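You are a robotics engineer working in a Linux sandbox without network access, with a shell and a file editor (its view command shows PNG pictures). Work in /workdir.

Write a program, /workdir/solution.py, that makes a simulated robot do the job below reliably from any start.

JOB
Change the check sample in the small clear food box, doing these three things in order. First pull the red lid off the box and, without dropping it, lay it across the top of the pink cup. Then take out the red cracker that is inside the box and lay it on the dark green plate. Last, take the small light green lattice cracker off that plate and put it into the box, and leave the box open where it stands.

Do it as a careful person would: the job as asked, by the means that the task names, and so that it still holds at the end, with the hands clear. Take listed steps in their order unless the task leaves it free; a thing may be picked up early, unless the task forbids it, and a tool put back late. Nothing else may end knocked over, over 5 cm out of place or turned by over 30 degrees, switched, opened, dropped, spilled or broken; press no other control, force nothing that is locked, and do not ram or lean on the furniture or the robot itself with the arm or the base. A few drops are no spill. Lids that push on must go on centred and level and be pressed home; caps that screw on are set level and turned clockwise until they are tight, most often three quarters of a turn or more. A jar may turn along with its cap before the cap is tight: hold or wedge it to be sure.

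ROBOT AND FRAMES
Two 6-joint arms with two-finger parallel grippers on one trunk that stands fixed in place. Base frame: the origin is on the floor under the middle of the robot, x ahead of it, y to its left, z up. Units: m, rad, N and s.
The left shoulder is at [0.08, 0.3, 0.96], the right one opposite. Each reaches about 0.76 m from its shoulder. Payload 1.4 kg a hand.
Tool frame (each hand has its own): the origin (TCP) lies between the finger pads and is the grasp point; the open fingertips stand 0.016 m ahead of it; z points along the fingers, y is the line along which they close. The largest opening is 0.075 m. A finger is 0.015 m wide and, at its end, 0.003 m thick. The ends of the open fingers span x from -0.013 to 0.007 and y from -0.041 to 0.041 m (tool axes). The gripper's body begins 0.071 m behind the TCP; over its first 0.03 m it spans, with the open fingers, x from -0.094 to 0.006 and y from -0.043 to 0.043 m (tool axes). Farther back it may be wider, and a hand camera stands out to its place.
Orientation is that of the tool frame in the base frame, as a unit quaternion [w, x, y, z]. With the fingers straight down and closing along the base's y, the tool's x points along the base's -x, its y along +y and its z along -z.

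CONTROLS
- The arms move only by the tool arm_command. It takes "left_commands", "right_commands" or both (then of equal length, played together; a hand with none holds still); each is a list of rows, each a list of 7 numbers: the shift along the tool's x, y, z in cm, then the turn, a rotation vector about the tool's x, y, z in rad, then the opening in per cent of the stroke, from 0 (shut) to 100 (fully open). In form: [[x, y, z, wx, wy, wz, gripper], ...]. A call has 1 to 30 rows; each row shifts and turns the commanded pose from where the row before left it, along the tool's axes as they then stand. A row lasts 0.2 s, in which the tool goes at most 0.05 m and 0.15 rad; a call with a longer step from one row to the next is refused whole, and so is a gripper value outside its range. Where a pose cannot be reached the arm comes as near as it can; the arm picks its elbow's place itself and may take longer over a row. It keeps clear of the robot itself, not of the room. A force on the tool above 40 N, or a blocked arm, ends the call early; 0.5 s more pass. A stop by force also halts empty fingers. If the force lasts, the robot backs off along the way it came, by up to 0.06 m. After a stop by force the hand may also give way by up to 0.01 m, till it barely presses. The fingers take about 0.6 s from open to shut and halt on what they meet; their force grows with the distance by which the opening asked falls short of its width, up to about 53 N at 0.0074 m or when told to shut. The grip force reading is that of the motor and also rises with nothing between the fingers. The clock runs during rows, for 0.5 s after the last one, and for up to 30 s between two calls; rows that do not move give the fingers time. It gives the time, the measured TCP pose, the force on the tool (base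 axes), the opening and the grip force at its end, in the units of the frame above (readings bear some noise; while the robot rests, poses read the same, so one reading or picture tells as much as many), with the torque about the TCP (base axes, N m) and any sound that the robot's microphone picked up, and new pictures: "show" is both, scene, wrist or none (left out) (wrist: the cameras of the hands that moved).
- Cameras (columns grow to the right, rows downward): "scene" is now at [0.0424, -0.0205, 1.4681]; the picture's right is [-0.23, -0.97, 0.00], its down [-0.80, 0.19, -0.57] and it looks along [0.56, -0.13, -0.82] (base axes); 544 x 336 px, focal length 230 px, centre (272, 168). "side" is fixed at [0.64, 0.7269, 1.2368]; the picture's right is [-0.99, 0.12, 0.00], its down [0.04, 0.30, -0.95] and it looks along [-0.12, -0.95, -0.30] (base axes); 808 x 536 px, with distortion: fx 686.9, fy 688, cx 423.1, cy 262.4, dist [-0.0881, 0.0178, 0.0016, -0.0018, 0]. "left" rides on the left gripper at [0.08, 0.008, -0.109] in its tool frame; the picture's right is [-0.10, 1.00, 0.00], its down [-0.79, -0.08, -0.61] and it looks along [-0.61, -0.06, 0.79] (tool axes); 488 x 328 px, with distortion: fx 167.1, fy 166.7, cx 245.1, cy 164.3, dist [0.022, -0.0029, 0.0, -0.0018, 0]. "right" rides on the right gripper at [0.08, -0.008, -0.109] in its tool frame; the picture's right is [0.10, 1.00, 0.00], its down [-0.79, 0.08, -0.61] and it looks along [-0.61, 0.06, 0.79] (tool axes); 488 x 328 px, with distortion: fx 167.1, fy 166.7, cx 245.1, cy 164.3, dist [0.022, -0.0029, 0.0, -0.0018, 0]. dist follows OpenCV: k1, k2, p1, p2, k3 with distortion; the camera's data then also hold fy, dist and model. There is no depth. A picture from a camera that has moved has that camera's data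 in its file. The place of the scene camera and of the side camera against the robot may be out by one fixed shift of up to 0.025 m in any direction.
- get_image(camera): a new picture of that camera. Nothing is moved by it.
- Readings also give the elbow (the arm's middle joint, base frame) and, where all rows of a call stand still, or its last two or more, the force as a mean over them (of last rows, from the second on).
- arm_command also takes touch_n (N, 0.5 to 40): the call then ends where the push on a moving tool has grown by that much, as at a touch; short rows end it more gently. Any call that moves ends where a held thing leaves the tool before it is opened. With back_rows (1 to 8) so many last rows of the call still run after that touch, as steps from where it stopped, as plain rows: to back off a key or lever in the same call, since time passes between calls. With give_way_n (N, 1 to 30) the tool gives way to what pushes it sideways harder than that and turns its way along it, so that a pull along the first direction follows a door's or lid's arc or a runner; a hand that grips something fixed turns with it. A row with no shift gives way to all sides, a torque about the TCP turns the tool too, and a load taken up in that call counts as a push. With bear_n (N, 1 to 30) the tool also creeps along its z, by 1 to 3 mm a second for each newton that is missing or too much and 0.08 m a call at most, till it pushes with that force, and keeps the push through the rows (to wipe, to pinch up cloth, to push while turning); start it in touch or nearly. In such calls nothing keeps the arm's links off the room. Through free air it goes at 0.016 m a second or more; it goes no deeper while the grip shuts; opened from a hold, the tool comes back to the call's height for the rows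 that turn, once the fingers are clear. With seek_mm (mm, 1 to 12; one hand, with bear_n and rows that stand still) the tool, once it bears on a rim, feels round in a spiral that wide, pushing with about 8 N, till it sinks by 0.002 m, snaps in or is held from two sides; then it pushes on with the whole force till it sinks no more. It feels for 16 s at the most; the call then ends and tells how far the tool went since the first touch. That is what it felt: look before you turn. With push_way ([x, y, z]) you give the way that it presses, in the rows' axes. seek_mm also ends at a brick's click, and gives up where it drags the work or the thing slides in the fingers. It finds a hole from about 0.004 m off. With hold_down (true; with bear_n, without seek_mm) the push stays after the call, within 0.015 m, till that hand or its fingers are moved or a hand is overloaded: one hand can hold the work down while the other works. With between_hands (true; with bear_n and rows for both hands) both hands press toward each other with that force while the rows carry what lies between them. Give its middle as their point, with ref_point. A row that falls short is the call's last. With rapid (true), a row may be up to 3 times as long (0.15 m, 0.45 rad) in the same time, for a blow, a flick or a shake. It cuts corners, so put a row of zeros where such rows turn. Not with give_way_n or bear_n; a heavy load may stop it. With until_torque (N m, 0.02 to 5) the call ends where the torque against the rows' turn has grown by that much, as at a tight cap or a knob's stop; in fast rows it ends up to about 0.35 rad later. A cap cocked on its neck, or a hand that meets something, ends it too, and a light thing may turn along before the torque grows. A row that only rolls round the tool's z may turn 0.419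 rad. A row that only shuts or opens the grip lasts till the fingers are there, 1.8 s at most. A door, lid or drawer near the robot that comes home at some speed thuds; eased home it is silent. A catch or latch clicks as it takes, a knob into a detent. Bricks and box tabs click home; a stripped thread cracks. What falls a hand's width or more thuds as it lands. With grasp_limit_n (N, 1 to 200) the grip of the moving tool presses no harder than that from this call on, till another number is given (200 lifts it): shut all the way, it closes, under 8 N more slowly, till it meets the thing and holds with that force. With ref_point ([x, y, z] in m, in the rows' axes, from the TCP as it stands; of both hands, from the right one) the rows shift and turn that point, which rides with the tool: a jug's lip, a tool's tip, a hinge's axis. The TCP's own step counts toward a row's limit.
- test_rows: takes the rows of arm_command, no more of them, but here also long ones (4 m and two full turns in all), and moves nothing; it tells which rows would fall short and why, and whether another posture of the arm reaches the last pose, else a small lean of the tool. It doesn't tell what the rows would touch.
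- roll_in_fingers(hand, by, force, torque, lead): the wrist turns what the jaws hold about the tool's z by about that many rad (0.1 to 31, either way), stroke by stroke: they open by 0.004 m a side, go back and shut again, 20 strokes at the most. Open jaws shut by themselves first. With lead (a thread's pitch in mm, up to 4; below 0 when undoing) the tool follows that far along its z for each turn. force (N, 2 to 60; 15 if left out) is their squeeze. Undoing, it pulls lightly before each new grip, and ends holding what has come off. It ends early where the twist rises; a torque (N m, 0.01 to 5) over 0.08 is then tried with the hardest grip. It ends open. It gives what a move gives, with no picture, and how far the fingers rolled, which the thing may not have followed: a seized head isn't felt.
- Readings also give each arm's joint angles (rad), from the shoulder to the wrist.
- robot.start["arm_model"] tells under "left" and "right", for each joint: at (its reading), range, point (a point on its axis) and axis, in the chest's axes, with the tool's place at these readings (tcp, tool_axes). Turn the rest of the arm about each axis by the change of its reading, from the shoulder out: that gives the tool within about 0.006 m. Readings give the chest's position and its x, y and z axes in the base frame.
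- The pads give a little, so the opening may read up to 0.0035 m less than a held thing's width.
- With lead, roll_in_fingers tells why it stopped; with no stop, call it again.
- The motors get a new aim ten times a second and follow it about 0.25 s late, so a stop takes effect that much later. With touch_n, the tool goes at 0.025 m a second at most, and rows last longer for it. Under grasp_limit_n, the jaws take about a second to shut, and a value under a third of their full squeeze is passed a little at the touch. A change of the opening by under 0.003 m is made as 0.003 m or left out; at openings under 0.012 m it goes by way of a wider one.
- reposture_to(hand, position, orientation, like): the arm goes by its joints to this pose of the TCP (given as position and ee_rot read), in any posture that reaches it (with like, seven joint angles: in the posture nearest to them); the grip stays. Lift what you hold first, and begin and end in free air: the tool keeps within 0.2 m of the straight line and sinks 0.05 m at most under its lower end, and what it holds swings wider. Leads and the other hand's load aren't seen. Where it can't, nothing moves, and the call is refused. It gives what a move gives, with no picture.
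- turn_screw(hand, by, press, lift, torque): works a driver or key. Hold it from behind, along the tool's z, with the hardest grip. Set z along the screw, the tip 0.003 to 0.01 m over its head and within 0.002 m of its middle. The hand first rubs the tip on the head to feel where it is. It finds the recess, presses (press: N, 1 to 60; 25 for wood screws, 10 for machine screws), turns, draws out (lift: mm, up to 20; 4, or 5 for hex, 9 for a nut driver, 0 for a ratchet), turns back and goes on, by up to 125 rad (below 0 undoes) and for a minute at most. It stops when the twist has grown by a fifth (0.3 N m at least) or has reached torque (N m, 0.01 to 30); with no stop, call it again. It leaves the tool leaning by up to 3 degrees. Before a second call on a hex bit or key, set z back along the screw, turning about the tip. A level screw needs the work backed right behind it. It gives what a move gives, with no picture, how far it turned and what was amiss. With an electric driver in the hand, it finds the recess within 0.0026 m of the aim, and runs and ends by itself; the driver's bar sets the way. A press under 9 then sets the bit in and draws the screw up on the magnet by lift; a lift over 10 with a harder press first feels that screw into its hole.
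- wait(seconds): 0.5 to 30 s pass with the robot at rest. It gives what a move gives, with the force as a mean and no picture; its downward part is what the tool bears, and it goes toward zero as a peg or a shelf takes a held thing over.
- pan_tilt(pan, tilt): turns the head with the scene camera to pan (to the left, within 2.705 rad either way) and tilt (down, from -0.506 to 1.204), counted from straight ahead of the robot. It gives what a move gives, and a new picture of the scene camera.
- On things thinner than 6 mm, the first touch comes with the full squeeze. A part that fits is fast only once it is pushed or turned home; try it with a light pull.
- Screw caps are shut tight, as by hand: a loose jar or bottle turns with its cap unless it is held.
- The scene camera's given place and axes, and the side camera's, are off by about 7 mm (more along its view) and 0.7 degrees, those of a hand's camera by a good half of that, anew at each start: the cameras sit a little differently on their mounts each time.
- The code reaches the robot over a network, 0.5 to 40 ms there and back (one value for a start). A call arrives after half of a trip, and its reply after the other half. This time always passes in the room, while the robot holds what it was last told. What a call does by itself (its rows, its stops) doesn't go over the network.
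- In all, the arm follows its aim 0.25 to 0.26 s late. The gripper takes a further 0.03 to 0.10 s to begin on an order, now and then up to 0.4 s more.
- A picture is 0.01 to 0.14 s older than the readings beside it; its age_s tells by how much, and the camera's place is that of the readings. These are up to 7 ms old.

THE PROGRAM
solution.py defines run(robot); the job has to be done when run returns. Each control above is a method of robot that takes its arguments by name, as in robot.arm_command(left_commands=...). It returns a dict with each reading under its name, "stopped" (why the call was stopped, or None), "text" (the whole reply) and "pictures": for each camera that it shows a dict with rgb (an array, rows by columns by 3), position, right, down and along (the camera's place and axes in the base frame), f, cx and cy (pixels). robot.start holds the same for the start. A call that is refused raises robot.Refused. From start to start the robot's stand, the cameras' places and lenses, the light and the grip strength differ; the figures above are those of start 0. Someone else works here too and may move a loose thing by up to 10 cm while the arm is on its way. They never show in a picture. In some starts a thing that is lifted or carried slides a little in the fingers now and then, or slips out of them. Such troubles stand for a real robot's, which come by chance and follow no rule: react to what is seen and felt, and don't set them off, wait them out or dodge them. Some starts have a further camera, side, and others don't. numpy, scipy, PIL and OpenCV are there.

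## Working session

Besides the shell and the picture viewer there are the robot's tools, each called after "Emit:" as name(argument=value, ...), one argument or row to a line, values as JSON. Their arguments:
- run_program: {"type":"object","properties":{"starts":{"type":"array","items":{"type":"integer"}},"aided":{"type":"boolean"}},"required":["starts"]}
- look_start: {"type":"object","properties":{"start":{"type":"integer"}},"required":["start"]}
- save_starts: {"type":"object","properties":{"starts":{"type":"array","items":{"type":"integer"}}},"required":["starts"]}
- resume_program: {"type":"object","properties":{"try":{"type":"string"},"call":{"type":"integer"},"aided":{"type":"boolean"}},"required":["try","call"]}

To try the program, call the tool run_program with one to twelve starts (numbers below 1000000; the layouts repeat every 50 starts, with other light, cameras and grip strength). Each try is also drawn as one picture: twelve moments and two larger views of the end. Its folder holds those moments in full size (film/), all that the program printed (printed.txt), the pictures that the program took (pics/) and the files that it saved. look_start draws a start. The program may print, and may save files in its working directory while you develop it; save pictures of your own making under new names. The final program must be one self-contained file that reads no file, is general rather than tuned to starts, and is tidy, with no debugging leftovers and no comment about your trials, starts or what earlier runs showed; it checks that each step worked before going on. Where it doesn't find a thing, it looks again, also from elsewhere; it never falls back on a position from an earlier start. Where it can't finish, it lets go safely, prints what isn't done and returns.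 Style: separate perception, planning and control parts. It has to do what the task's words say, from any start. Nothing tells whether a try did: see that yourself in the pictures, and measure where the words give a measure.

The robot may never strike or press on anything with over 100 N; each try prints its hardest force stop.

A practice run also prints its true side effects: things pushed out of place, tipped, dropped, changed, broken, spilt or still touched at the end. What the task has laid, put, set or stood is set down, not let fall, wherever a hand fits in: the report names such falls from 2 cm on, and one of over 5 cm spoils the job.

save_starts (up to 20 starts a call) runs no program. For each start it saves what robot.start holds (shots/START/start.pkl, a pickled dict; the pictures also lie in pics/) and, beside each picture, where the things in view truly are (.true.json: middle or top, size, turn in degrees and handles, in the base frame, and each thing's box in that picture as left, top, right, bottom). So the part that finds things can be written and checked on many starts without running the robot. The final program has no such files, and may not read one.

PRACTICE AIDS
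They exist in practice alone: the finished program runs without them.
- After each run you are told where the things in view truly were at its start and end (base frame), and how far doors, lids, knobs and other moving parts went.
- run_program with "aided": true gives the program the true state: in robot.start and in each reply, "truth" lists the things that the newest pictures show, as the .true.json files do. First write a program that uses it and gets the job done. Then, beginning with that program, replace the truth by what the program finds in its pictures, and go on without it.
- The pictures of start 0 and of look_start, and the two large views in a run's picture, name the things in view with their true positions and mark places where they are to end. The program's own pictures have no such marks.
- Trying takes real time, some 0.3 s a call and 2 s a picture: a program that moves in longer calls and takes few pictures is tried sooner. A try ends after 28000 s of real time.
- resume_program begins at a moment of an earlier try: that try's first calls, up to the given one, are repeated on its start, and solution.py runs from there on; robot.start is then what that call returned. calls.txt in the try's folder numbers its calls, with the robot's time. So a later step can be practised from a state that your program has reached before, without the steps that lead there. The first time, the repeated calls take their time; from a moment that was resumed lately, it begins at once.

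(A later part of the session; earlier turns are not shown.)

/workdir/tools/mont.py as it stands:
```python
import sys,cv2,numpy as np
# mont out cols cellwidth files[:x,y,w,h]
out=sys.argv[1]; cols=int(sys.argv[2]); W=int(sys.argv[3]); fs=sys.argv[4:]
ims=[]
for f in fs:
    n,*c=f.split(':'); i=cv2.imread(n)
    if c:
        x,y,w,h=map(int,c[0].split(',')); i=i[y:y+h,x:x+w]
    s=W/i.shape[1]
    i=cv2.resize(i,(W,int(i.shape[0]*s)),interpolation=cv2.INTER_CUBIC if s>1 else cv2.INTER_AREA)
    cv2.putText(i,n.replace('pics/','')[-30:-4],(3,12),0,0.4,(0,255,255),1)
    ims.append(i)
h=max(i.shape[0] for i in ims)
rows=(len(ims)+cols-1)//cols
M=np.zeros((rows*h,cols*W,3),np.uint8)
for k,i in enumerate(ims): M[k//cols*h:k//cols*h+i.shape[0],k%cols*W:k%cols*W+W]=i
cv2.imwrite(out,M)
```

Emit:
run_program(
  starts=[535,536,537,538,539,540,541,542,543,544,545,546],
  aided=false,
)

```text
start 535: the program ran to its end; ended at 214 s after 178 calls; force stops 0; side effects: none; picture: runs/068_start535/film.png
truly, at the start (base frame, m): food box middle [0.45, 0.13, 0.83], turned 0.0 degrees; cracker middle [0.45, 0.13, 0.812], turned -90.0 degrees; side plate middle [0.46, -0.08, 0.81], turned -90.0 degrees; cracker middle [0.46, -0.08, 0.814], turned -90.0 degrees; lid middle [0.45, 0.13, 0.859], turned 0.0 degrees; marker pen middle [0.58, -0.251, 0.808], turned -90.0 degrees; marker cap middle [0.632, -0.251, 0.809], turned -90.0 degrees; top left chest drawer middle [0.504, 0.294, 0.644], slid to 0.0 (shut 0.0, open 0.343); dial middle [0.66, -0.2, 0.848], turned to 0.0 degrees (shut 0.0, open 355.0); kitchen timer middle [0.66, -0.2, 0.817], turned -90.0 degrees; plastic cup middle [0.61, 0.05, 0.85], turned -90.0 degrees; top right chest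 drawer middle [0.504, -0.094, 0.644], slid to 0.0 (shut 0.0, open 0.343); tumbler middle [0.73, 0.43, 0.846], turned -90.0 degrees
truly, at the end (base frame, m): food box middle [0.443, 0.122, 0.83], turned -5.0 degrees; cracker middle [0.442, -0.043, 0.814], turned -74.0 degrees; side plate middle [0.46, -0.08, 0.81], turned -90.0 degrees; cracker middle [0.449, 0.126, 0.812], turned -112.0 degrees; marker pen middle [0.58, -0.251, 0.808], turned -90.0 degrees; marker cap middle [0.632, -0.251, 0.809], turned -90.0 degrees; dial middle [0.66, -0.2, 0.848], turned to 0.0 degrees (shut 0.0, open 355.0); lid middle [0.613, 0.049, 0.898], turned -4.0 degrees; kitchen timer middle [0.66, -0.2, 0.817], turned -90.0 degrees; top left chest drawer middle [0.504, 0.294, 0.644], slid to 0.0 (shut 0.0, open 0.343); plastic cup middle [0.61, 0.05, 0.85], turned -90.0 degrees; tumbler middle [0.73, 0.43, 0.846], turned -90.0 degrees
truly, parts that move: top left chest drawer slides from 0 (shut) to 343 (open) mm: 0 at the start, 0 to 0 on the way, 0 at the end; dial turns from 0 (shut) to 355 (open) degrees: 0 at the start, 0 to 0 on the way, 0 at the end; top right chest drawer slides from 0 (shut) to 343 (open) mm: 0 at the start, 0 to 0 on the way, 0 at the end; middle left chest drawer slides from 0 (shut) to 343 (open) mm: 0 at the start, 0 to 0 on the way, 0 at the end; middle right chest drawer slides from 0 (shut) to 343 (open) mm: 0 at the start, 0 to 0 on the way, 0 at the end
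The lid lies on the cup, the red cracker on the plate, the green one in the open box.

start 536: the program ran to its end; ended at 245 s after 194 calls; force stops 0; side effects: none; picture: runs/068_start536/film.png
truly, at the start (base frame, m): food box middle [0.5, 0.08, 0.83], turned 0.0 degrees; cracker middle [0.5, 0.08, 0.812], turned -90.0 degrees; side plate middle [0.51, -0.13, 0.81], turned -90.0 degrees; cracker middle [0.51, -0.13, 0.814], turned -90.0 degrees; marker pen middle [0.63, -0.301, 0.808], turned -90.0 degrees; lid middle [0.5, 0.08, 0.859], turned 0.0 degrees; top left chest drawer middle [0.554, 0.244, 0.644], slid to 0.0 (shut 0.0, open 0.343); marker cap middle [0.682, -0.301, 0.809], turned -90.0 degrees; dial middle [0.71, -0.25, 0.848], turned to 0.0 degrees (shut 0.0, open 355.0); kitchen timer middle [0.71, -0.25, 0.817], turned -90.0 degrees; top right chest drawer middle [0.554, -0.144, 0.644], slid to 0.0 (shut 0.0, open 0.343); tumbler middle [0.78, 0.38, 0.846], turned -90.0 degrees; plastic cup middle [0.66, 0.0, 0.85], turned -90.0 degrees; dish cloth middle [0.582, 0.688, 0.801], its own corners [[0.478, 0.797, 0.801], [0.472, 0.59, 0.801], [0.681, 0.583, 0.801], [0.686, 0.79, 0.802]], 100% lying open
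truly, at the end (base frame, m): food box middle [0.496, 0.074, 0.83], turned -12.0 degrees; cracker middle [0.47, -0.107, 0.814], turned -77.0 degrees; side plate middle [0.51, -0.13, 0.81], turned -90.0 degrees; cracker middle [0.5, 0.078, 0.812], turned -142.0 degrees; marker pen middle [0.63, -0.301, 0.808], turned -90.0 degrees; marker cap middle [0.682, -0.301, 0.809], turned -90.0 degrees; dial middle [0.71, -0.25, 0.848], turned to 0.0 degrees (shut 0.0, open 355.0); kitchen timer middle [0.71, -0.25, 0.817], turned -90.0 degrees; top left chest drawer middle [0.554, 0.244, 0.644], slid to 0.0 (shut 0.0, open 0.343); lid middle [0.661, -0.001, 0.898], turned -5.0 degrees
truly, parts that move: top left chest drawer slides from 0 (shut) to 343 (open) mm: 0 at the start, 0 to 0 on the way, 0 at the end; dial turns from 0 (shut) to 355 (open) degrees: 0 at the start, 0 to 0 on the way, 0 at the end; top right chest drawer slides from 0 (shut) to 343 (open) mm: 0 at the start, 0 to 0 on the way, 0 at the end; middle left chest drawer slides from 0 (shut) to 343 (open) mm: 0 at the start, 0 to 0 on the way, 0 at the end; middle right chest drawer slides from 0 (shut) to 343 (open) mm: 0 at the start, 0 to 0 on the way, 0 at the end
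The lid lies on the cup, the red cracker on the plate, the green one in the open box.

start 537: the program ran to its end; ended at 264 s after 224 calls; force stops 0; side effects: none; picture: runs/068_start537/film.png
truly, at the start (base frame, m): food box middle [0.4, 0.08, 0.83], turned 0.0 degrees; cracker middle [0.4, 0.08, 0.812], turned -90.0 degrees; side plate middle [0.41, -0.13, 0.81], turned -90.0 degrees; cracker middle [0.41, -0.13, 0.814], turned -90.0 degrees; marker pen middle [0.53, -0.301, 0.808], turned -90.0 degrees; marker cap middle [0.582, -0.301, 0.809], turned -90.0 degrees; lid middle [0.4, 0.08, 0.859], turned 0.0 degrees; dial middle [0.61, -0.25, 0.848], turned to 0.0 degrees (shut 0.0, open 355.0); kitchen timer middle [0.61, -0.25, 0.817], turned -90.0 degrees; top left chest drawer middle [0.454, 0.244, 0.644], slid to 0.0 (shut 0.0, open 0.343); top right chest drawer middle [0.454, -0.144, 0.644], slid to 0.0 (shut 0.0, open 0.343); tumbler middle [0.68, 0.38, 0.846], turned -90.0 degrees; plastic cup middle [0.56, 0.0, 0.85], turned -90.0 degrees; dish cloth middle [0.482, 0.688, 0.801], its own corners [[0.378, 0.797, 0.801], [0.372, 0.59, 0.801], [0.581, 0.583, 0.801], [0.586, 0.79, 0.802]], 100% lying open
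truly, at the end (base frame, m): food box middle [0.417, 0.056, 0.83], turned 16.0 degrees; cracker middle [0.39, -0.09, 0.814], turned -106.0 degrees; side plate middle [0.41, -0.13, 0.81], turned -90.0 degrees; cracker middle [0.415, 0.058, 0.812], turned -62.0 degrees; marker pen middle [0.53, -0.301, 0.808], turned -90.0 degrees; marker cap middle [0.582, -0.301, 0.809], turned -90.0 degrees; dial middle [0.61, -0.25, 0.848], turned to 0.0 degrees (shut 0.0, open 355.0); kitchen timer middle [0.61, -0.25, 0.817], turned -90.0 degrees; tumbler middle [0.68, 0.38, 0.846], turned -90.0 degrees; lid middle [0.56, 0.0, 0.898], turned -4.0 degrees; top left chest drawer middle [0.454, 0.244, 0.644], slid to 0.0 (shut 0.0, open 0.343); plastic cup middle [0.56, 0.0, 0.85], turned -90.0 degrees; top right chest drawer middle [0.454, -0.144, 0.644], slid to 0.0 (shut 0.0, open 0.343); dish cloth middle [0.482, 0.688, 0.801], its own corners [[0.378, 0.797, 0.801], [0.372, 0.59, 0.801], [0.581, 0.583, 0.801], [0.586, 0.79, 0.802]], 100% lying open
truly, parts that move: dial turns from 0 (shut) to 355 (open) degrees: 0 at the start, 0 to 0 on the way, 0 at the end; top left chest drawer slides from 0 (shut) to 343 (open) mm: 0 at the start, 0 to 0 on the way, 0 at the end; top right chest drawer slides from 0 (shut) to 343 (open) mm: 0 at the start, 0 to 0 on the way, 0 at the end; middle left chest drawer slides from 0 (shut) to 343 (open) mm: 0 at the start, 0 to 0 on the way, 0 at the end; middle right chest drawer slides from 0 (shut) to 343 (open) mm: 0 at the start, 0 to 0 on the way, 0 at the end
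The lid lies on the cup, the red cracker on the plate, the green one in the open box.

start 538: the program ran to its end; ended at 225 s after 186 calls; force stops 0; side effects: none; picture: runs/068_start538/film.png
truly, at the start (base frame, m): food box middle [0.45, 0.03, 0.83], turned 0.0 degrees; cracker middle [0.45, 0.03, 0.812], turned -90.0 degrees; side plate middle [0.46, -0.18, 0.81], turned -90.0 degrees; cracker middle [0.46, -0.18, 0.814], turned -90.0 degrees; marker pen middle [0.58, -0.351, 0.808], turned -90.0 degrees; marker cap middle [0.632, -0.351, 0.809], turned -90.0 degrees; dial middle [0.66, -0.3, 0.848], turned to 0.0 degrees (shut 0.0, open 355.0); kitchen timer middle [0.66, -0.3, 0.817], turned -90.0 degrees; lid middle [0.45, 0.03, 0.859], turned 0.0 degrees; top left chest drawer middle [0.504, 0.194, 0.644], slid to 0.0 (shut 0.0, open 0.343); top right chest drawer middle [0.504, -0.194, 0.644], slid to 0.0 (shut 0.0, open 0.343); plastic cup middle [0.61, -0.05, 0.85], turned -90.0 degrees; tumbler middle [0.73, 0.33, 0.846], turned -90.0 degrees; dish cloth middle [0.532, 0.638, 0.801], its own corners [[0.428, 0.747, 0.801], [0.422, 0.54, 0.801], [0.631, 0.533, 0.801], [0.636, 0.74, 0.802]], 100% lying open
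truly, at the end (base frame, m): food box middle [0.458, 0.033, 0.83], turned -8.0 degrees; cracker middle [0.421, -0.16, 0.814], turned -107.0 degrees; side plate middle [0.46, -0.18, 0.81], turned -90.0 degrees; cracker middle [0.463, 0.032, 0.812], turned -81.0 degrees; marker pen middle [0.58, -0.351, 0.808], turned -90.0 degrees; dial middle [0.66, -0.3, 0.848], turned to 0.0 degrees (shut 0.0, open 355.0); marker cap middle [0.632, -0.351, 0.809], turned -90.0 degrees; kitchen timer middle [0.66, -0.3, 0.817], turned -90.0 degrees; lid middle [0.609, -0.05, 0.898], turned -9.0 degrees; plastic cup middle [0.61, -0.05, 0.85], turned -90.0 degrees; top right chest drawer middle [0.504, -0.194, 0.644], slid to 0.0 (shut 0.0, open 0.343); top left chest drawer middle [0.504, 0.194, 0.644], slid to 0.0 (shut 0.0, open 0.343); tumbler middle [0.73, 0.33, 0.846], turned -90.0 degrees; dish cloth middle [0.532, 0.638, 0.801], its own corners [[0.428, 0.747, 0.801], [0.422, 0.54, 0.801], [0.631, 0.533, 0.801], [0.636, 0.74, 0.802]], 100% lying open
truly, parts that move: dial turns from 0 (shut) to 355 (open) degrees: 0 at the start, 0 to 0 on the way, 0 at the end; top left chest drawer slides from 0 (shut) to 343 (open) mm: 0 at the start, 0 to 0 on the way, 0 at the end; top right chest drawer slides from 0 (shut) to 343 (open) mm: 0 at the start, 0 to 0 on the way, 0 at the end; middle left chest drawer slides from 0 (shut) to 343 (open) mm: 0 at the start, 0 to 0 on the way, 0 at the end; middle right chest drawer slides from 0 (shut) to 343 (open) mm: 0 at the start, 0 to 0 on the way, 0 at the end
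The lid lies on the cup, the red cracker on the plate, the green one in the open box.

start 539: the program ran to its end; ended at 211 s after 170 calls; force stops 0; side effects: none; picture: runs/068_start539/film.png
truly, at the start (base frame, m): food box middle [0.45, 0.08, 0.83], turned 0.0 degrees; cracker middle [0.45, 0.08, 0.812], turned -90.0 degrees; side plate middle [0.46, -0.13, 0.81], turned -90.0 degrees; cracker middle [0.46, -0.13, 0.814], turned -90.0 degrees; marker pen middle [0.58, -0.301, 0.808], turned -90.0 degrees; lid middle [0.45, 0.08, 0.859], turned 0.0 degrees; marker cap middle [0.632, -0.301, 0.809], turned -90.0 degrees; dial middle [0.66, -0.25, 0.848], turned to 0.0 degrees (shut 0.0, open 355.0); top left chest drawer middle [0.504, 0.244, 0.644], slid to 0.0 (shut 0.0, open 0.343); kitchen timer middle [0.66, -0.25, 0.817], turned -90.0 degrees; top right chest drawer middle [0.504, -0.144, 0.644], slid to 0.0 (shut 0.0, open 0.343); tumbler middle [0.73, 0.38, 0.846], turned -90.0 degrees; plastic cup middle [0.61, 0.0, 0.85], turned -90.0 degrees; dish cloth middle [0.532, 0.688, 0.801], its own corners [[0.428, 0.797, 0.801], [0.422, 0.59, 0.801], [0.631, 0.583, 0.801], [0.636, 0.79, 0.802]], 100% lying open
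truly, at the end (base frame, m): food box middle [0.447, 0.077, 0.83], turned -8.0 degrees; cracker middle [0.42, -0.11, 0.814], turned -104.0 degrees; side plate middle [0.46, -0.13, 0.81], turned -90.0 degrees; cracker middle [0.449, 0.079, 0.812], turned -82.0 degrees; marker pen middle [0.58, -0.301, 0.808], turned -90.0 degrees; marker cap middle [0.632, -0.301, 0.809], turned -90.0 degrees; dial middle [0.66, -0.25, 0.848], turned to 0.0 degrees (shut 0.0, open 355.0); kitchen timer middle [0.66, -0.25, 0.817], turned -90.0 degrees; top left chest drawer middle [0.504, 0.244, 0.644], slid to 0.0 (shut 0.0, open 0.343); tumbler middle [0.73, 0.38, 0.846], turned -90.0 degrees; lid middle [0.611, -0.001, 0.898], turned -5.0 degrees; plastic cup middle [0.61, 0.0, 0.85], turned -90.0 degrees; top right chest drawer middle [0.504, -0.144, 0.644], slid to 0.0 (shut 0.0, open 0.343); dish cloth middle [0.532, 0.688, 0.801], its own corners [[0.428, 0.797, 0.801], [0.422, 0.59, 0.801], [0.631, 0.583, 0.801], [0.636, 0.79, 0.802]], 100% lying open
truly, parts that move: dial turns from 0 (shut) to 355 (open) degrees: 0 at the start, 0 to 0 on the way, 0 at the end; top left chest drawer slides from 0 (shut) to 343 (open) mm: 0 at the start, 0 to 0 on the way, 0 at the end; top right chest drawer slides from 0 (shut) to 343 (open) mm: 0 at the start, 0 to 0 on the way, 0 at the end; middle left chest drawer slides from 0 (shut) to 343 (open) mm: 0 at the start, 0 to 0 on the way, 0 at the end; middle right chest drawer slides from 0 (shut) to 343 (open) mm: 0 at the start, 0 to 0 on the way, 0 at the end
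The lid lies on the cup, the red cracker on the plate, the green one in the open box.

start 540: the program ran to its end; ended at 287 s after 221 calls; force stops 0; side effects: none; picture: runs/068_start540/film.png
truly, at the start (base frame, m): food box middle [0.5, 0.08, 0.83], turned 0.0 degrees; cracker middle [0.5, 0.08, 0.812], turned -90.0 degrees; side plate middle [0.51, -0.13, 0.81], turned -90.0 degrees; cracker middle [0.51, -0.13, 0.814], turned -90.0 degrees; marker pen middle [0.63, -0.301, 0.808], turned -90.0 degrees; lid middle [0.5, 0.08, 0.859], turned 0.0 degrees; top left chest drawer middle [0.554, 0.244, 0.644], slid to 0.0 (shut 0.0, open 0.343); marker cap middle [0.682, -0.301, 0.809], turned -90.0 degrees; dial middle [0.71, -0.25, 0.848], turned to 0.0 degrees (shut 0.0, open 355.0); kitchen timer middle [0.71, -0.25, 0.817], turned -90.0 degrees; top right chest drawer middle [0.554, -0.144, 0.644], slid to 0.0 (shut 0.0, open 0.343); tumbler middle [0.78, 0.38, 0.846], turned -90.0 degrees; plastic cup middle [0.66, 0.0, 0.85], turned -90.0 degrees; dish cloth middle [0.582, 0.688, 0.801], its own corners [[0.478, 0.797, 0.801], [0.472, 0.59, 0.801], [0.681, 0.583, 0.801], [0.686, 0.79, 0.802]], 100% lying open
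truly, at the end (base frame, m): food box middle [0.498, 0.077, 0.83], turned -13.0 degrees; cracker middle [0.47, -0.104, 0.814], turned -78.0 degrees; side plate middle [0.51, -0.13, 0.81], turned -90.0 degrees; cracker middle [0.5, 0.08, 0.812], turned -126.0 degrees; marker pen middle [0.63, -0.301, 0.808], turned -90.0 degrees; marker cap middle [0.682, -0.301, 0.809], turned -90.0 degrees; dial middle [0.71, -0.25, 0.848], turned to 0.0 degrees (shut 0.0, open 355.0); kitchen timer middle [0.71, -0.25, 0.817], turned -90.0 degrees; top left chest drawer middle [0.554, 0.244, 0.644], slid to 0.0 (shut 0.0, open 0.343); lid middle [0.661, 0.0, 0.898], turned -6.0 degrees
truly, parts that move: top left chest drawer slides from 0 (shut) to 343 (open) mm: 0 at the start, 0 to 0 on the way, 0 at the end; dial turns from 0 (shut) to 355 (open) degrees: 0 at the start, 0 to 0 on the way, 0 at the end; top right chest drawer slides from 0 (shut) to 343 (open) mm: 0 at the start, 0 to 0 on the way, 0 at the end; middle left chest drawer slides from 0 (shut) to 343 (open) mm: 0 at the start, 0 to 0 on the way, 0 at the end; middle right chest drawer slides from 0 (shut) to 343 (open) mm: 0 at the start, 0 to 0 on the way, 0 at the end
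The lid lies on the cup, the red cracker on the plate, the green one in the open box.

start 541: the program ran to its end; ended at 213 s after 173 calls; force stops 0; side effects: none; picture: runs/068_start541/film.png
truly, at the start (base frame, m): food box middle [0.4, 0.08, 0.83], turned 0.0 degrees; cracker middle [0.4, 0.08, 0.812], turned -90.0 degrees; side plate middle [0.41, -0.13, 0.81], turned -90.0 degrees; cracker middle [0.41, -0.13, 0.814], turned -90.0 degrees; marker pen middle [0.53, -0.301, 0.808], turned -90.0 degrees; marker cap middle [0.582, -0.301, 0.809], turned -90.0 degrees; dial middle [0.61, -0.25, 0.848], turned to 0.0 degrees (shut 0.0, open 355.0); lid middle [0.4, 0.08, 0.859], turned 0.0 degrees; kitchen timer middle [0.61, -0.25, 0.817], turned -90.0 degrees; top left chest drawer middle [0.454, 0.244, 0.644], slid to 0.0 (shut 0.0, open 0.343); top right chest drawer middle [0.454, -0.144, 0.644], slid to 0.0 (shut 0.0, open 0.343); tumbler middle [0.68, 0.38, 0.846], turned -90.0 degrees; plastic cup middle [0.56, 0.0, 0.85], turned -90.0 degrees; dish cloth middle [0.482, 0.688, 0.801], its own corners [[0.378, 0.797, 0.801], [0.372, 0.59, 0.801], [0.581, 0.583, 0.801], [0.586, 0.79, 0.802]], 100% lying open
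truly, at the end (base frame, m): food box middle [0.39, 0.068, 0.83], turned -1.0 degrees; cracker middle [0.386, -0.093, 0.814], turned -105.0 degrees; side plate middle [0.41, -0.13, 0.81], turned -90.0 degrees; cracker middle [0.397, 0.074, 0.812], turned -72.0 degrees; marker pen middle [0.53, -0.301, 0.808], turned -90.0 degrees; marker cap middle [0.582, -0.301, 0.809], turned -90.0 degrees; dial middle [0.61, -0.25, 0.848], turned to 0.0 degrees (shut 0.0, open 355.0); kitchen timer middle [0.61, -0.25, 0.817], turned -90.0 degrees; lid middle [0.564, 0.0, 0.898], turned -4.0 degrees; top left chest drawer middle [0.454, 0.244, 0.644], slid to 0.0 (shut 0.0, open 0.343); tumbler middle [0.68, 0.38, 0.846], turned -90.0 degrees; plastic cup middle [0.56, 0.0, 0.85], turned -90.0 degrees; top right chest drawer middle [0.454, -0.144, 0.644], slid to 0.0 (shut 0.0, open 0.343)
truly, parts that move: dial turns from 0 (shut) to 355 (open) degrees: 0 at the start, 0 to 0 on the way, 0 at the end; top left chest drawer slides from 0 (shut) to 343 (open) mm: 0 at the start, 0 to 0 on the way, 0 at the end; top right chest drawer slides from 0 (shut) to 343 (open) mm: 0 at the start, 0 to 0 on the way, 0 at the end; middle left chest drawer slides from 0 (shut) to 343 (open) mm: 0 at the start, 0 to 0 on the way, 0 at the end; middle right chest drawer slides from 0 (shut) to 343 (open) mm: 0 at the start, 0 to 0 on the way, 0 at the end
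The lid lies on the cup, the red cracker on the plate, the green one in the open box.

start 542: the program ran to its end; ended at 214 s after 177 calls; force stops 0; side effects: none; picture: runs/068_start542/film.png
truly, at the start (base frame, m): food box middle [0.45, 0.03, 0.83], turned 0.0 degrees; cracker middle [0.45, 0.03, 0.812], turned -90.0 degrees; side plate middle [0.46, -0.18, 0.81], turned -90.0 degrees; cracker middle [0.46, -0.18, 0.814], turned -90.0 degrees; marker pen middle [0.58, -0.351, 0.808], turned -90.0 degrees; marker cap middle [0.632, -0.351, 0.809], turned -90.0 degrees; dial middle [0.66, -0.3, 0.848], turned to 0.0 degrees (shut 0.0, open 355.0); kitchen timer middle [0.66, -0.3, 0.817], turned -90.0 degrees; lid middle [0.45, 0.03, 0.859], turned 0.0 degrees; top right chest drawer middle [0.504, -0.194, 0.644], slid to 0.0 (shut 0.0, open 0.343); top left chest drawer middle [0.504, 0.194, 0.644], slid to 0.0 (shut 0.0, open 0.343); plastic cup middle [0.61, -0.05, 0.85], turned -90.0 degrees; tumbler middle [0.73, 0.33, 0.846], turned -90.0 degrees; dish cloth middle [0.532, 0.638, 0.801], its own corners [[0.428, 0.747, 0.801], [0.422, 0.54, 0.801], [0.631, 0.533, 0.801], [0.636, 0.74, 0.802]], 100% lying open
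truly, at the end (base frame, m): food box middle [0.446, 0.025, 0.83], turned -11.0 degrees; cracker middle [0.435, -0.142, 0.814], turned -105.0 degrees; side plate middle [0.46, -0.18, 0.81], turned -90.0 degrees; cracker middle [0.446, 0.024, 0.812], turned -94.0 degrees; marker pen middle [0.58, -0.351, 0.808], turned -90.0 degrees; dial middle [0.66, -0.3, 0.848], turned to 0.0 degrees (shut 0.0, open 355.0); marker cap middle [0.632, -0.351, 0.809], turned -90.0 degrees; kitchen timer middle [0.66, -0.3, 0.817], turned -90.0 degrees; lid middle [0.612, -0.051, 0.898], turned 2.0 degrees; plastic cup middle [0.61, -0.05, 0.85], turned -90.0 degrees; dish cloth middle [0.532, 0.638, 0.801], its own corners [[0.428, 0.747, 0.801], [0.422, 0.54, 0.801], [0.631, 0.533, 0.801], [0.636, 0.74, 0.802]], 100% lying open; top right chest drawer middle [0.504, -0.194, 0.644], slid to 0.0 (shut 0.0, open 0.343); tumbler middle [0.73, 0.33, 0.846], turned -90.0 degrees; top left chest drawer middle [0.504, 0.194, 0.644], slid to 0.0 (shut 0.0, open 0.343)
truly, parts that move: dial turns from 0 (shut) to 355 (open) degrees: 0 at the start, 0 to 0 on the way, 0 at the end; top right chest drawer slides from 0 (shut) to 343 (open) mm: 0 at the start, 0 to 0 on the way, 0 at the end; top left chest drawer slides from 0 (shut) to 343 (open) mm: 0 at the start, 0 to 0 on the way, 0 at the end; middle left chest drawer slides from 0 (shut) to 343 (open) mm: 0 at the start, 0 to 0 on the way, 0 at the end; middle right chest drawer slides from 0 (shut) to 343 (open) mm: 0 at the start, 0 to 0 on the way, 0 at the end
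The lid lies on the cup, the red cracker on the plate, the green one in the open box.

start 543: the program ran to its end; ended at 197 s after 160 calls; force stops 0; side effects: none; picture: runs/068_start543/film.png
truly, at the start (base frame, m): food box middle [0.45, 0.08, 0.83], turned 0.0 degrees; cracker middle [0.45, 0.08, 0.812], turned -90.0 degrees; side plate middle [0.46, -0.13, 0.81], turned -90.0 degrees; cracker middle [0.46, -0.13, 0.814], turned -90.0 degrees; marker pen middle [0.58, -0.301, 0.808], turned -90.0 degrees; lid middle [0.45, 0.08, 0.859], turned 0.0 degrees; marker cap middle [0.632, -0.301, 0.809], turned -90.0 degrees; dial middle [0.66, -0.25, 0.848], turned to 0.0 degrees (shut 0.0, open 355.0); kitchen timer middle [0.66, -0.25, 0.817], turned -90.0 degrees; top left chest drawer middle [0.504, 0.244, 0.644], slid to 0.0 (shut 0.0, open 0.343); top right chest drawer middle [0.504, -0.144, 0.644], slid to 0.0 (shut 0.0, open 0.343); tumbler middle [0.73, 0.38, 0.846], turned -90.0 degrees; plastic cup middle [0.61, 0.0, 0.85], turned -90.0 degrees; dish cloth middle [0.532, 0.688, 0.801], its own corners [[0.428, 0.797, 0.801], [0.422, 0.59, 0.801], [0.631, 0.583, 0.801], [0.636, 0.79, 0.802]], 100% lying open
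truly, at the end (base frame, m): food box middle [0.442, 0.077, 0.83], turned -8.0 degrees; cracker middle [0.436, -0.093, 0.814], turned -106.0 degrees; side plate middle [0.46, -0.13, 0.81], turned -90.0 degrees; cracker middle [0.446, 0.079, 0.812], turned -78.0 degrees; marker pen middle [0.58, -0.301, 0.808], turned -90.0 degrees; marker cap middle [0.632, -0.301, 0.809], turned -90.0 degrees; dial middle [0.66, -0.25, 0.848], turned to 0.0 degrees (shut 0.0, open 355.0); kitchen timer middle [0.66, -0.25, 0.817], turned -90.0 degrees; top left chest drawer middle [0.504, 0.244, 0.644], slid to 0.0 (shut 0.0, open 0.343); tumbler middle [0.73, 0.38, 0.846], turned -90.0 degrees; lid middle [0.614, -0.001, 0.898], turned 0.0 degrees; plastic cup middle [0.61, 0.0, 0.85], turned -90.0 degrees; top right chest drawer middle [0.504, -0.144, 0.644], slid to 0.0 (shut 0.0, open 0.343)
truly, parts that move: dial turns from 0 (shut) to 355 (open) degrees: 0 at the start, 0 to 0 on the way, 0 at the end; top left chest drawer slides from 0 (shut) to 343 (open) mm: 0 at the start, 0 to 0 on the way, 0 at the end; top right chest drawer slides from 0 (shut) to 343 (open) mm: 0 at the start, 0 to 0 on the way, 0 at the end; middle left chest drawer slides from 0 (shut) to 343 (open) mm: 0 at the start, 0 to 0 on the way, 0 at the end; middle right chest drawer slides from 0 (shut) to 343 (open) mm: 0 at the start, 0 to 0 on the way, 0 at the end
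The lid lies on the cup, the red cracker on the plate, the green one in the open box.

start 544: the program ran to its end; ended at 213 s after 176 calls; force stops 0; side effects: none; picture: runs/068_start544/film.png
truly, at the start (base frame, m): food box middle [0.45, 0.03, 0.83], turned 0.0 degrees; cracker middle [0.45, 0.03, 0.812], turned -90.0 degrees; side plate middle [0.46, -0.18, 0.81], turned -90.0 degrees; cracker middle [0.46, -0.18, 0.814], turned -90.0 degrees; marker pen middle [0.58, -0.351, 0.808], turned -90.0 degrees; marker cap middle [0.632, -0.351, 0.809], turned -90.0 degrees; dial middle [0.66, -0.3, 0.848], turned to 0.0 degrees (shut 0.0, open 355.0); kitchen timer middle [0.66, -0.3, 0.817], turned -90.0 degrees; lid middle [0.45, 0.03, 0.859], turned 0.0 degrees; top right chest drawer middle [0.504, -0.194, 0.644], slid to 0.0 (shut 0.0, open 0.343); top left chest drawer middle [0.504, 0.194, 0.644], slid to 0.0 (shut 0.0, open 0.343); plastic cup middle [0.61, -0.05, 0.85], turned -90.0 degrees; tumbler middle [0.73, 0.33, 0.846], turned -90.0 degrees; dish cloth middle [0.532, 0.638, 0.801], its own corners [[0.428, 0.747, 0.801], [0.422, 0.54, 0.801], [0.631, 0.533, 0.801], [0.636, 0.74, 0.802]], 100% lying open
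truly, at the end (base frame, m): food box middle [0.436, 0.022, 0.83], turned -15.0 degrees; cracker middle [0.439, -0.138, 0.814], turned -106.0 degrees; side plate middle [0.46, -0.18, 0.81], turned -90.0 degrees; cracker middle [0.442, 0.019, 0.812], turned -87.0 degrees; marker pen middle [0.58, -0.351, 0.808], turned -90.0 degrees; dial middle [0.66, -0.3, 0.848], turned to 0.0 degrees (shut 0.0, open 355.0); marker cap middle [0.632, -0.351, 0.809], turned -90.0 degrees; kitchen timer middle [0.66, -0.3, 0.817], turned -90.0 degrees; lid middle [0.615, -0.051, 0.898], turned 0.0 degrees; tumbler middle [0.73, 0.33, 0.846], turned -90.0 degrees; plastic cup middle [0.61, -0.05, 0.85], turned -90.0 degrees; top left chest drawer middle [0.504, 0.194, 0.644], slid to 0.0 (shut 0.0, open 0.343); top right chest drawer middle [0.504, -0.194, 0.644], slid to 0.0 (shut 0.0, open 0.343); dish cloth middle [0.532, 0.638, 0.801], its own corners [[0.428, 0.747, 0.801], [0.422, 0.54, 0.801], [0.631, 0.533, 0.801], [0.636, 0.74, 0.802]], 100% lying open
truly, parts that move: dial turns from 0 (shut) to 355 (open) degrees: 0 at the start, 0 to 0 on the way, 0 at the end; top right chest drawer slides from 0 (shut) to 343 (open) mm: 0 at the start, 0 to 0 on the way, 0 at the end; top left chest drawer slides from 0 (shut) to 343 (open) mm: 0 at the start, 0 to 0 on the way, 0 at the end; middle left chest drawer slides from 0 (shut) to 343 (open) mm: 0 at the start, 0 to 0 on the way, 0 at the end; middle right chest drawer slides from 0 (shut) to 343 (open) mm: 0 at the start, 0 to 0 on the way, 0 at the end
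The lid lies on the cup, the red cracker on the plate, the green one in the open box.

start 545: the program ran to its end; ended at 211 s after 172 calls; force stops 0; side effects: none; picture: runs/068_start545/film.png
truly, at the start (base frame, m): food box middle [0.45, 0.08, 0.83], turned 0.0 degrees; cracker middle [0.45, 0.08, 0.812], turned -90.0 degrees; side plate middle [0.46, -0.13, 0.81], turned -90.0 degrees; cracker middle [0.46, -0.13, 0.814], turned -90.0 degrees; marker pen middle [0.58, -0.301, 0.808], turned -90.0 degrees; lid middle [0.45, 0.08, 0.859], turned 0.0 degrees; marker cap middle [0.632, -0.301, 0.809], turned -90.0 degrees; dial middle [0.66, -0.25, 0.848], turned to 0.0 degrees (shut 0.0, open 355.0); top left chest drawer middle [0.504, 0.244, 0.644], slid to 0.0 (shut 0.0, open 0.343); kitchen timer middle [0.66, -0.25, 0.817], turned -90.0 degrees; top right chest drawer middle [0.504, -0.144, 0.644], slid to 0.0 (shut 0.0, open 0.343); tumbler middle [0.73, 0.38, 0.846], turned -90.0 degrees; plastic cup middle [0.61, 0.0, 0.85], turned -90.0 degrees; dish cloth middle [0.532, 0.688, 0.801], its own corners [[0.428, 0.797, 0.801], [0.422, 0.59, 0.801], [0.631, 0.583, 0.801], [0.636, 0.79, 0.802]], 100% lying open
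truly, at the end (base frame, m): food box middle [0.442, 0.079, 0.83], turned -5.0 degrees; cracker middle [0.417, -0.107, 0.814], turned -67.0 degrees; side plate middle [0.46, -0.13, 0.81], turned -90.0 degrees; cracker middle [0.447, 0.082, 0.812], turned -114.0 degrees; marker pen middle [0.58, -0.301, 0.808], turned -90.0 degrees; marker cap middle [0.632, -0.301, 0.809], turned -90.0 degrees; dial middle [0.66, -0.25, 0.848], turned to 0.0 degrees (shut 0.0, open 355.0); kitchen timer middle [0.66, -0.25, 0.817], turned -90.0 degrees; top left chest drawer middle [0.504, 0.244, 0.644], slid to 0.0 (shut 0.0, open 0.343); tumbler middle [0.73, 0.38, 0.846], turned -90.0 degrees; lid middle [0.612, -0.001, 0.898], turned -4.0 degrees; plastic cup middle [0.61, 0.0, 0.85], turned -90.0 degrees; top right chest drawer middle [0.504, -0.144, 0.644], slid to 0.0 (shut 0.0, open 0.343)
truly, parts that move: dial turns from 0 (shut) to 355 (open) degrees: 0 at the start, 0 to 0 on the way, 0 at the end; top left chest drawer slides from 0 (shut) to 343 (open) mm: 0 at the start, 0 to 0 on the way, 0 at the end; top right chest drawer slides from 0 (shut) to 343 (open) mm: 0 at the start, 0 to 0 on the way, 0 at the end; middle left chest drawer slides from 0 (shut) to 343 (open) mm: 0 at the start, 0 to 0 on the way, 0 at the end; middle right chest drawer slides from 0 (shut) to 343 (open) mm: 0 at the start, 0 to 0 on the way, 0 at the end
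The lid lies on the cup, the red cracker on the plate, the green one in the open box.

start 546: the program ran to its end; ended at 181 s after 148 calls; force stops 0; side effects: none; picture: runs/068_start546/film.png
truly, at the start (base frame, m): food box middle [0.45, 0.03, 0.83], turned 0.0 degrees; cracker middle [0.45, 0.03, 0.812], turned -90.0 degrees; side plate middle [0.46, -0.18, 0.81], turned -90.0 degrees; cracker middle [0.46, -0.18, 0.814], turned -90.0 degrees; marker pen middle [0.58, -0.351, 0.808], turned -90.0 degrees; marker cap middle [0.632, -0.351, 0.809], turned -90.0 degrees; dial middle [0.66, -0.3, 0.848], turned to 0.0 degrees (shut 0.0, open 355.0); kitchen timer middle [0.66, -0.3, 0.817], turned -90.0 degrees; lid middle [0.45, 0.03, 0.859], turned 0.0 degrees; top left chest drawer middle [0.504, 0.194, 0.644], slid to 0.0 (shut 0.0, open 0.343); top right chest drawer middle [0.504, -0.194, 0.644], slid to 0.0 (shut 0.0, open 0.343); plastic cup middle [0.61, -0.05, 0.85], turned -90.0 degrees; tumbler middle [0.73, 0.33, 0.846], turned -90.0 degrees; dish cloth middle [0.532, 0.638, 0.801], its own corners [[0.428, 0.747, 0.801], [0.422, 0.54, 0.801], [0.631, 0.533, 0.801], [0.636, 0.74, 0.802]], 100% lying open
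truly, at the end (base frame, m): food box middle [0.451, 0.031, 0.83], turned -8.0 degrees; cracker middle [0.421, -0.16, 0.814], turned -106.0 degrees; side plate middle [0.46, -0.18, 0.81], turned -90.0 degrees; cracker middle [0.451, 0.04, 0.812], turned -93.0 degrees; marker pen middle [0.58, -0.351, 0.808], turned -90.0 degrees; dial middle [0.66, -0.3, 0.848], turned to 0.0 degrees (shut 0.0, open 355.0); marker cap middle [0.632, -0.351, 0.809], turned -90.0 degrees; kitchen timer middle [0.66, -0.3, 0.817], turned -90.0 degrees; lid middle [0.61, -0.053, 0.898], turned 0.0 degrees; plastic cup middle [0.61, -0.05, 0.85], turned -90.0 degrees; tumbler middle [0.73, 0.33, 0.846], turned -90.0 degrees; top right chest drawer middle [0.504, -0.194, 0.644], slid to 0.0 (shut 0.0, open 0.343); dish cloth middle [0.532, 0.638, 0.801], its own corners [[0.428, 0.747, 0.801], [0.422, 0.54, 0.801], [0.631, 0.533, 0.801], [0.636, 0.74, 0.802]], 100% lying open; top left chest drawer middle [0.504, 0.194, 0.644], slid to 0.0 (shut 0.0, open 0.343)
truly, parts that move: dial turns from 0 (shut) to 355 (open) degrees: 0 at the start, 0 to 0 on the way, 0 at the end; top left chest drawer slides from 0 (shut) to 343 (open) mm: 0 at the start, 0 to 0 on the way, 0 at the end; top right chest drawer slides from 0 (shut) to 343 (open) mm: 0 at the start, 0 to 0 on the way, 0 at the end; middle left chest drawer slides from 0 (shut) to 343 (open) mm: 0 at the start, 0 to 0 on the way, 0 at the end; middle right chest drawer slides from 0 (shut) to 343 (open) mm: 0 at the start, 0 to 0 on the way, 0 at the end
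The lid lies on the cup, the red cracker on the plate, the green one in the open box.
```

View /workdir/runs/068_start537/film.png

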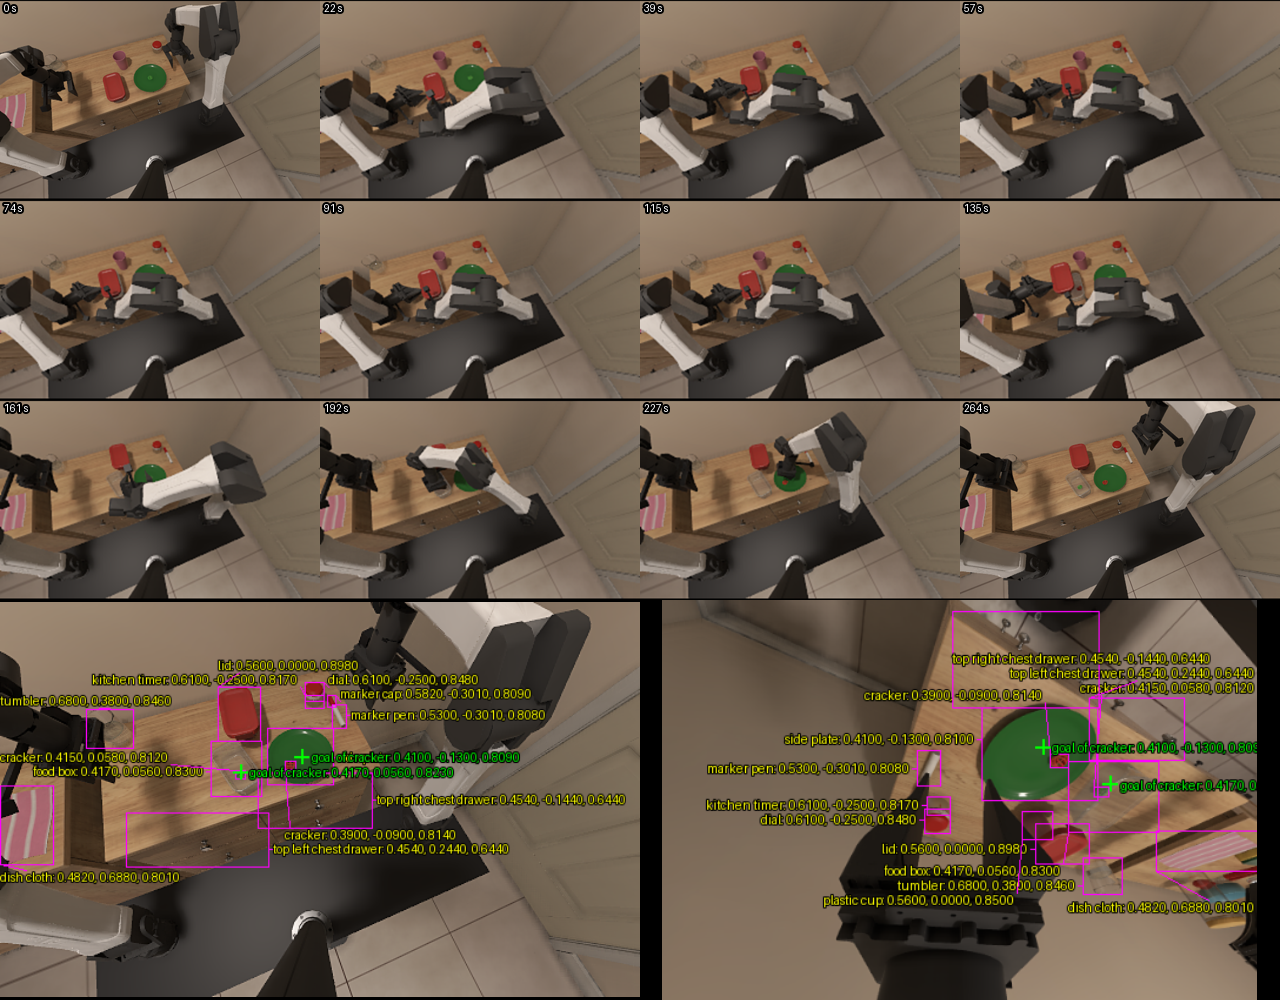

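View /workdir/runs/068_start546/film.png

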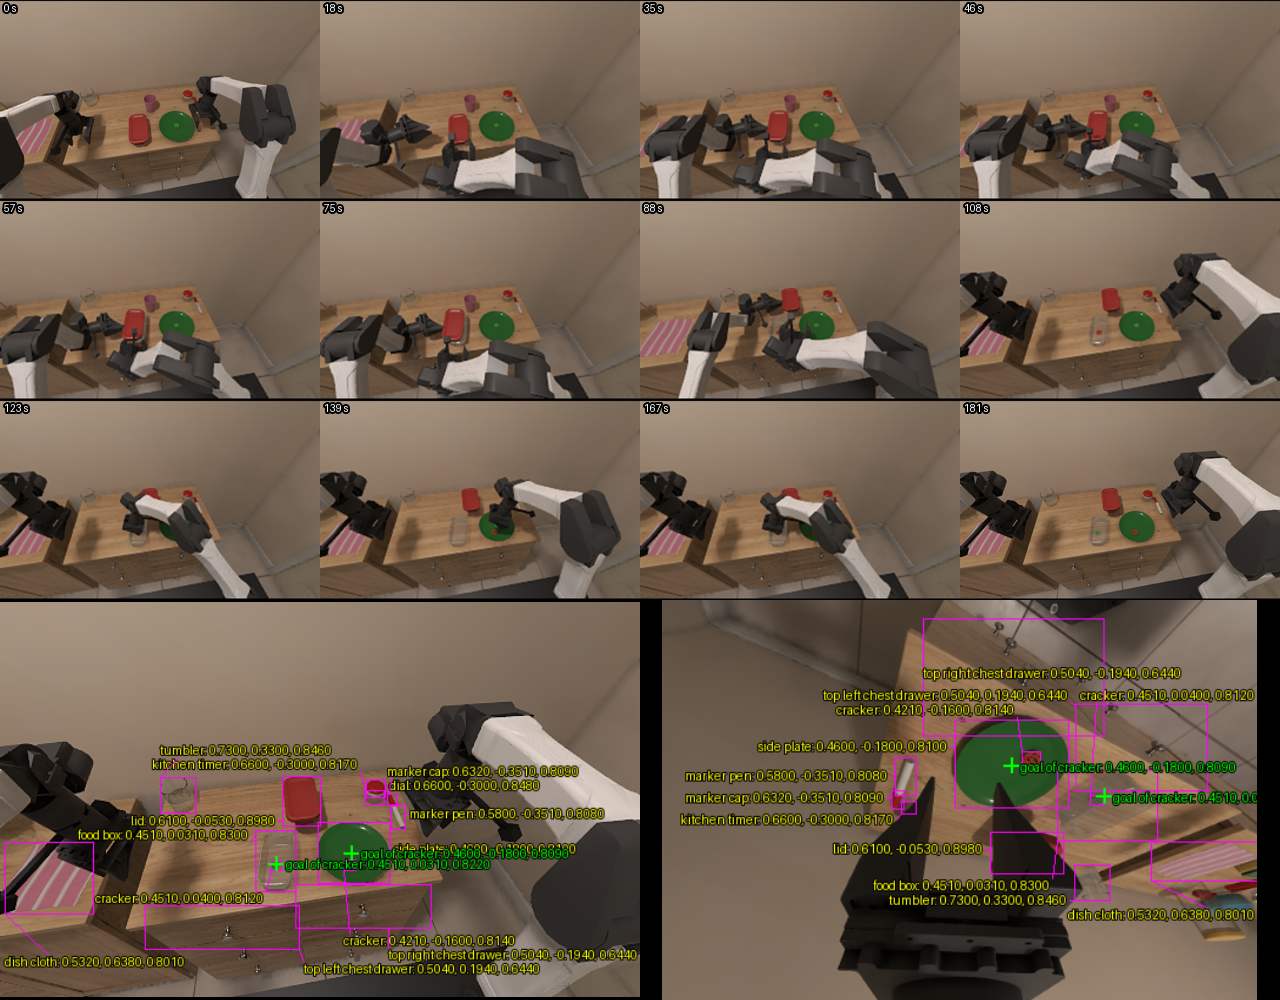

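```bash
cd /workdir && ls runs/068_start537 runs/068_start537/film; ls runs/068_start537/pics | grep png | tr '\n' ' '; echo; cut -c1-150 runs/068_start537/calls.txt | head -150
```

```text
runs/068_start537:
calls.txt
film
film.png
pics
printed.txt
solution.py

runs/068_start537/film:
00_0s.png
01_22s.png
02_39s.png
03_57s.png
04_74s.png
05_91s.png
06_115s.png
07_135s.png
08_161s.png
09_192s.png
10_227s.png
11_264s.png
000_left.png 000_right.png 000_scene.png 000_side.png 005_right.png 009_right.png 010_left.png 012_right.png 013_left.png 014_right.png 016_right.png 017_left.png 018_right.png 027_right.png 029_right.png 034_right.png 036_right.png 038_right.png 040_right.png 044_right.png 051_right.png 053_right.png 068_right.png 075_right.png 078_right.png 082_right.png 092_right.png 102_right.png 117_right.png 121_right.png 131_right.png 140_right.png 151_right.png 153_right.png 156_right.png 157_left.png 160_right.png 164_right.png 170_right.png 178_right.png 180_right.png 189_right.png 191_right.png 193_right.png 203_right.png 207_right.png 212_right.png 215_right.png 218_right.png 223_right.png 231_right.png 238_right.png 251_right.png 254_right.png 255_right.png 
1 1.8 s arm_command
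2 8.4 s arm_command
3 10.7 s arm_command
4 10.7 s get_image
5 12.1 s arm_command
6 16.4 s arm_command
7 16.4 s get_image
8 16.7 s get_image
9 19.2 s arm_command
10 19.2 s get_image
11 19.3 s get_image
12 19.4 s get_image
13 20.7 s arm_command
14 20.7 s get_image
15 20.8 s get_image
16 20.9 s get_image
17 22.2 s arm_command
18 23.3 s arm_command
19 24.4 s arm_command
20 25.5 s arm_command
21 26.6 s arm_command
22 27.7 s arm_command
23 27.7 s get_image
24 29.0 s arm_command
25 29.0 s get_image
26 30.4 s arm_command
27 31.5 s arm_command
28 32.8 s arm_command
29 32.8 s get_image
30 34.0 s arm_command
31 34.1 s get_image
32 35.3 s arm_command
33 35.3 s get_image
34 36.5 s arm_command
35 36.5 s get_image
36 37.7 s arm_command
37 38.8 s arm_command
38 38.8 s get_image
39 40.0 s arm_command
40 41.2 s arm_command
41 42.3 s arm_command
42 43.4 s arm_command
43 44.6 s arm_command
44 44.6 s get_image
45 46.0 s arm_command
46 46.0 s get_image
47 47.7 s arm_command
48 48.8 s arm_command
49 49.9 s arm_command
50 51.0 s arm_command
51 52.1 s arm_command
52 54.5 s arm_command
53 56.6 s arm_command
54 57.7 s arm_command
55 58.8 s arm_command
56 60.1 s arm_command
57 62.1 s arm_command
58 62.1 s get_image
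59 64.7 s arm_command
60 66.0 s arm_command
61 67.1 s arm_command
62 68.2 s arm_command
63 70.3 s arm_command
64 70.3 s get_image
65 71.5 s arm_command
66 72.6 s arm_command
67 72.6 s get_image
68 74.0 s arm_command
69 75.2 s arm_command
70 75.2 s get_image
71 76.4 s arm_command
72 77.5 s arm_command
73 78.6 s arm_command
74 79.7 s arm_command
75 80.9 s arm_command
76 82.0 s arm_command
77 83.1 s arm_command
78 84.2 s arm_command
79 84.2 s get_image
80 85.5 s arm_command
81 86.6 s arm_command
82 87.7 s arm_command
83 88.8 s arm_command
84 90.0 s arm_command
85 91.1 s arm_command
86 92.2 s arm_command
87 92.2 s get_image
88 94.0 s arm_command
89 95.3 s arm_command
90 96.4 s arm_command
91 97.3 s arm_command
92 98.6 s arm_command
93 99.7 s arm_command
94 100.7 s arm_command
95 102.0 s arm_command
96 103.1 s arm_command
97 104.4 s arm_command
98 105.9 s arm_command
99 107.0 s arm_command
100 107.0 s get_image
101 108.2 s arm_command
102 109.4 s arm_command
103 109.4 s get_image
104 110.6 s arm_command
105 111.7 s arm_command
106 112.8 s arm_command
107 113.9 s arm_command
108 115.0 s arm_command
109 116.2 s arm_command
110 117.3 s arm_command
111 118.4 s arm_command
112 118.4 s get_image
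113 119.6 s arm_command
114 120.8 s arm_command
115 121.9 s arm_command
116 123.0 s arm_command
117 124.1 s arm_command
118 125.2 s arm_command
119 126.3 s arm_command
120 126.4 s get_image
121 128.4 s arm_command
122 129.7 s arm_command
123 131.0 s arm_command
124 132.2 s arm_command
125 133.3 s arm_command
126 134.7 s arm_command
127 135.4 s arm_command
128 137.7 s arm_command
129 137.7 s get_image
130 140.5 s arm_command
131 140.5 s get_image
132 142.8 s arm_command
133 142.8 s get_image
134 142.9 s get_image
135 144.1 s arm_command
136 145.2 s arm_command
137 145.2 s get_image
138 146.4 s arm_command
139 147.5 s arm_command
140 148.6 s arm_command
141 148.6 s get_image
142 150.0 s arm_command
143 151.3 s arm_command
144 152.6 s arm_command
145 154.9 s arm_command
146 154.9 s get_image
147 156.2 s arm_command
148 161.3 s arm_command
149 167.8 s arm_command
150 169.2 s arm_command
```

```bash
cd /workdir && P=runs/068_start537/pics && python3 tools/mont.py view/s537.png 3 488 $P/068_right.png $P/075_right.png $P/078_right.png $P/082_right.png $P/092_right.png $P/102_right.png $P/117_right.png $P/121_right.png $P/131_right.png $P/140_right.png $P/151_right.png $P/153_right.png; grep -h "food box middle" -r runs/*/ 2>/dev/null | head -2; ls runs | wc -l
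```

```text
185
```

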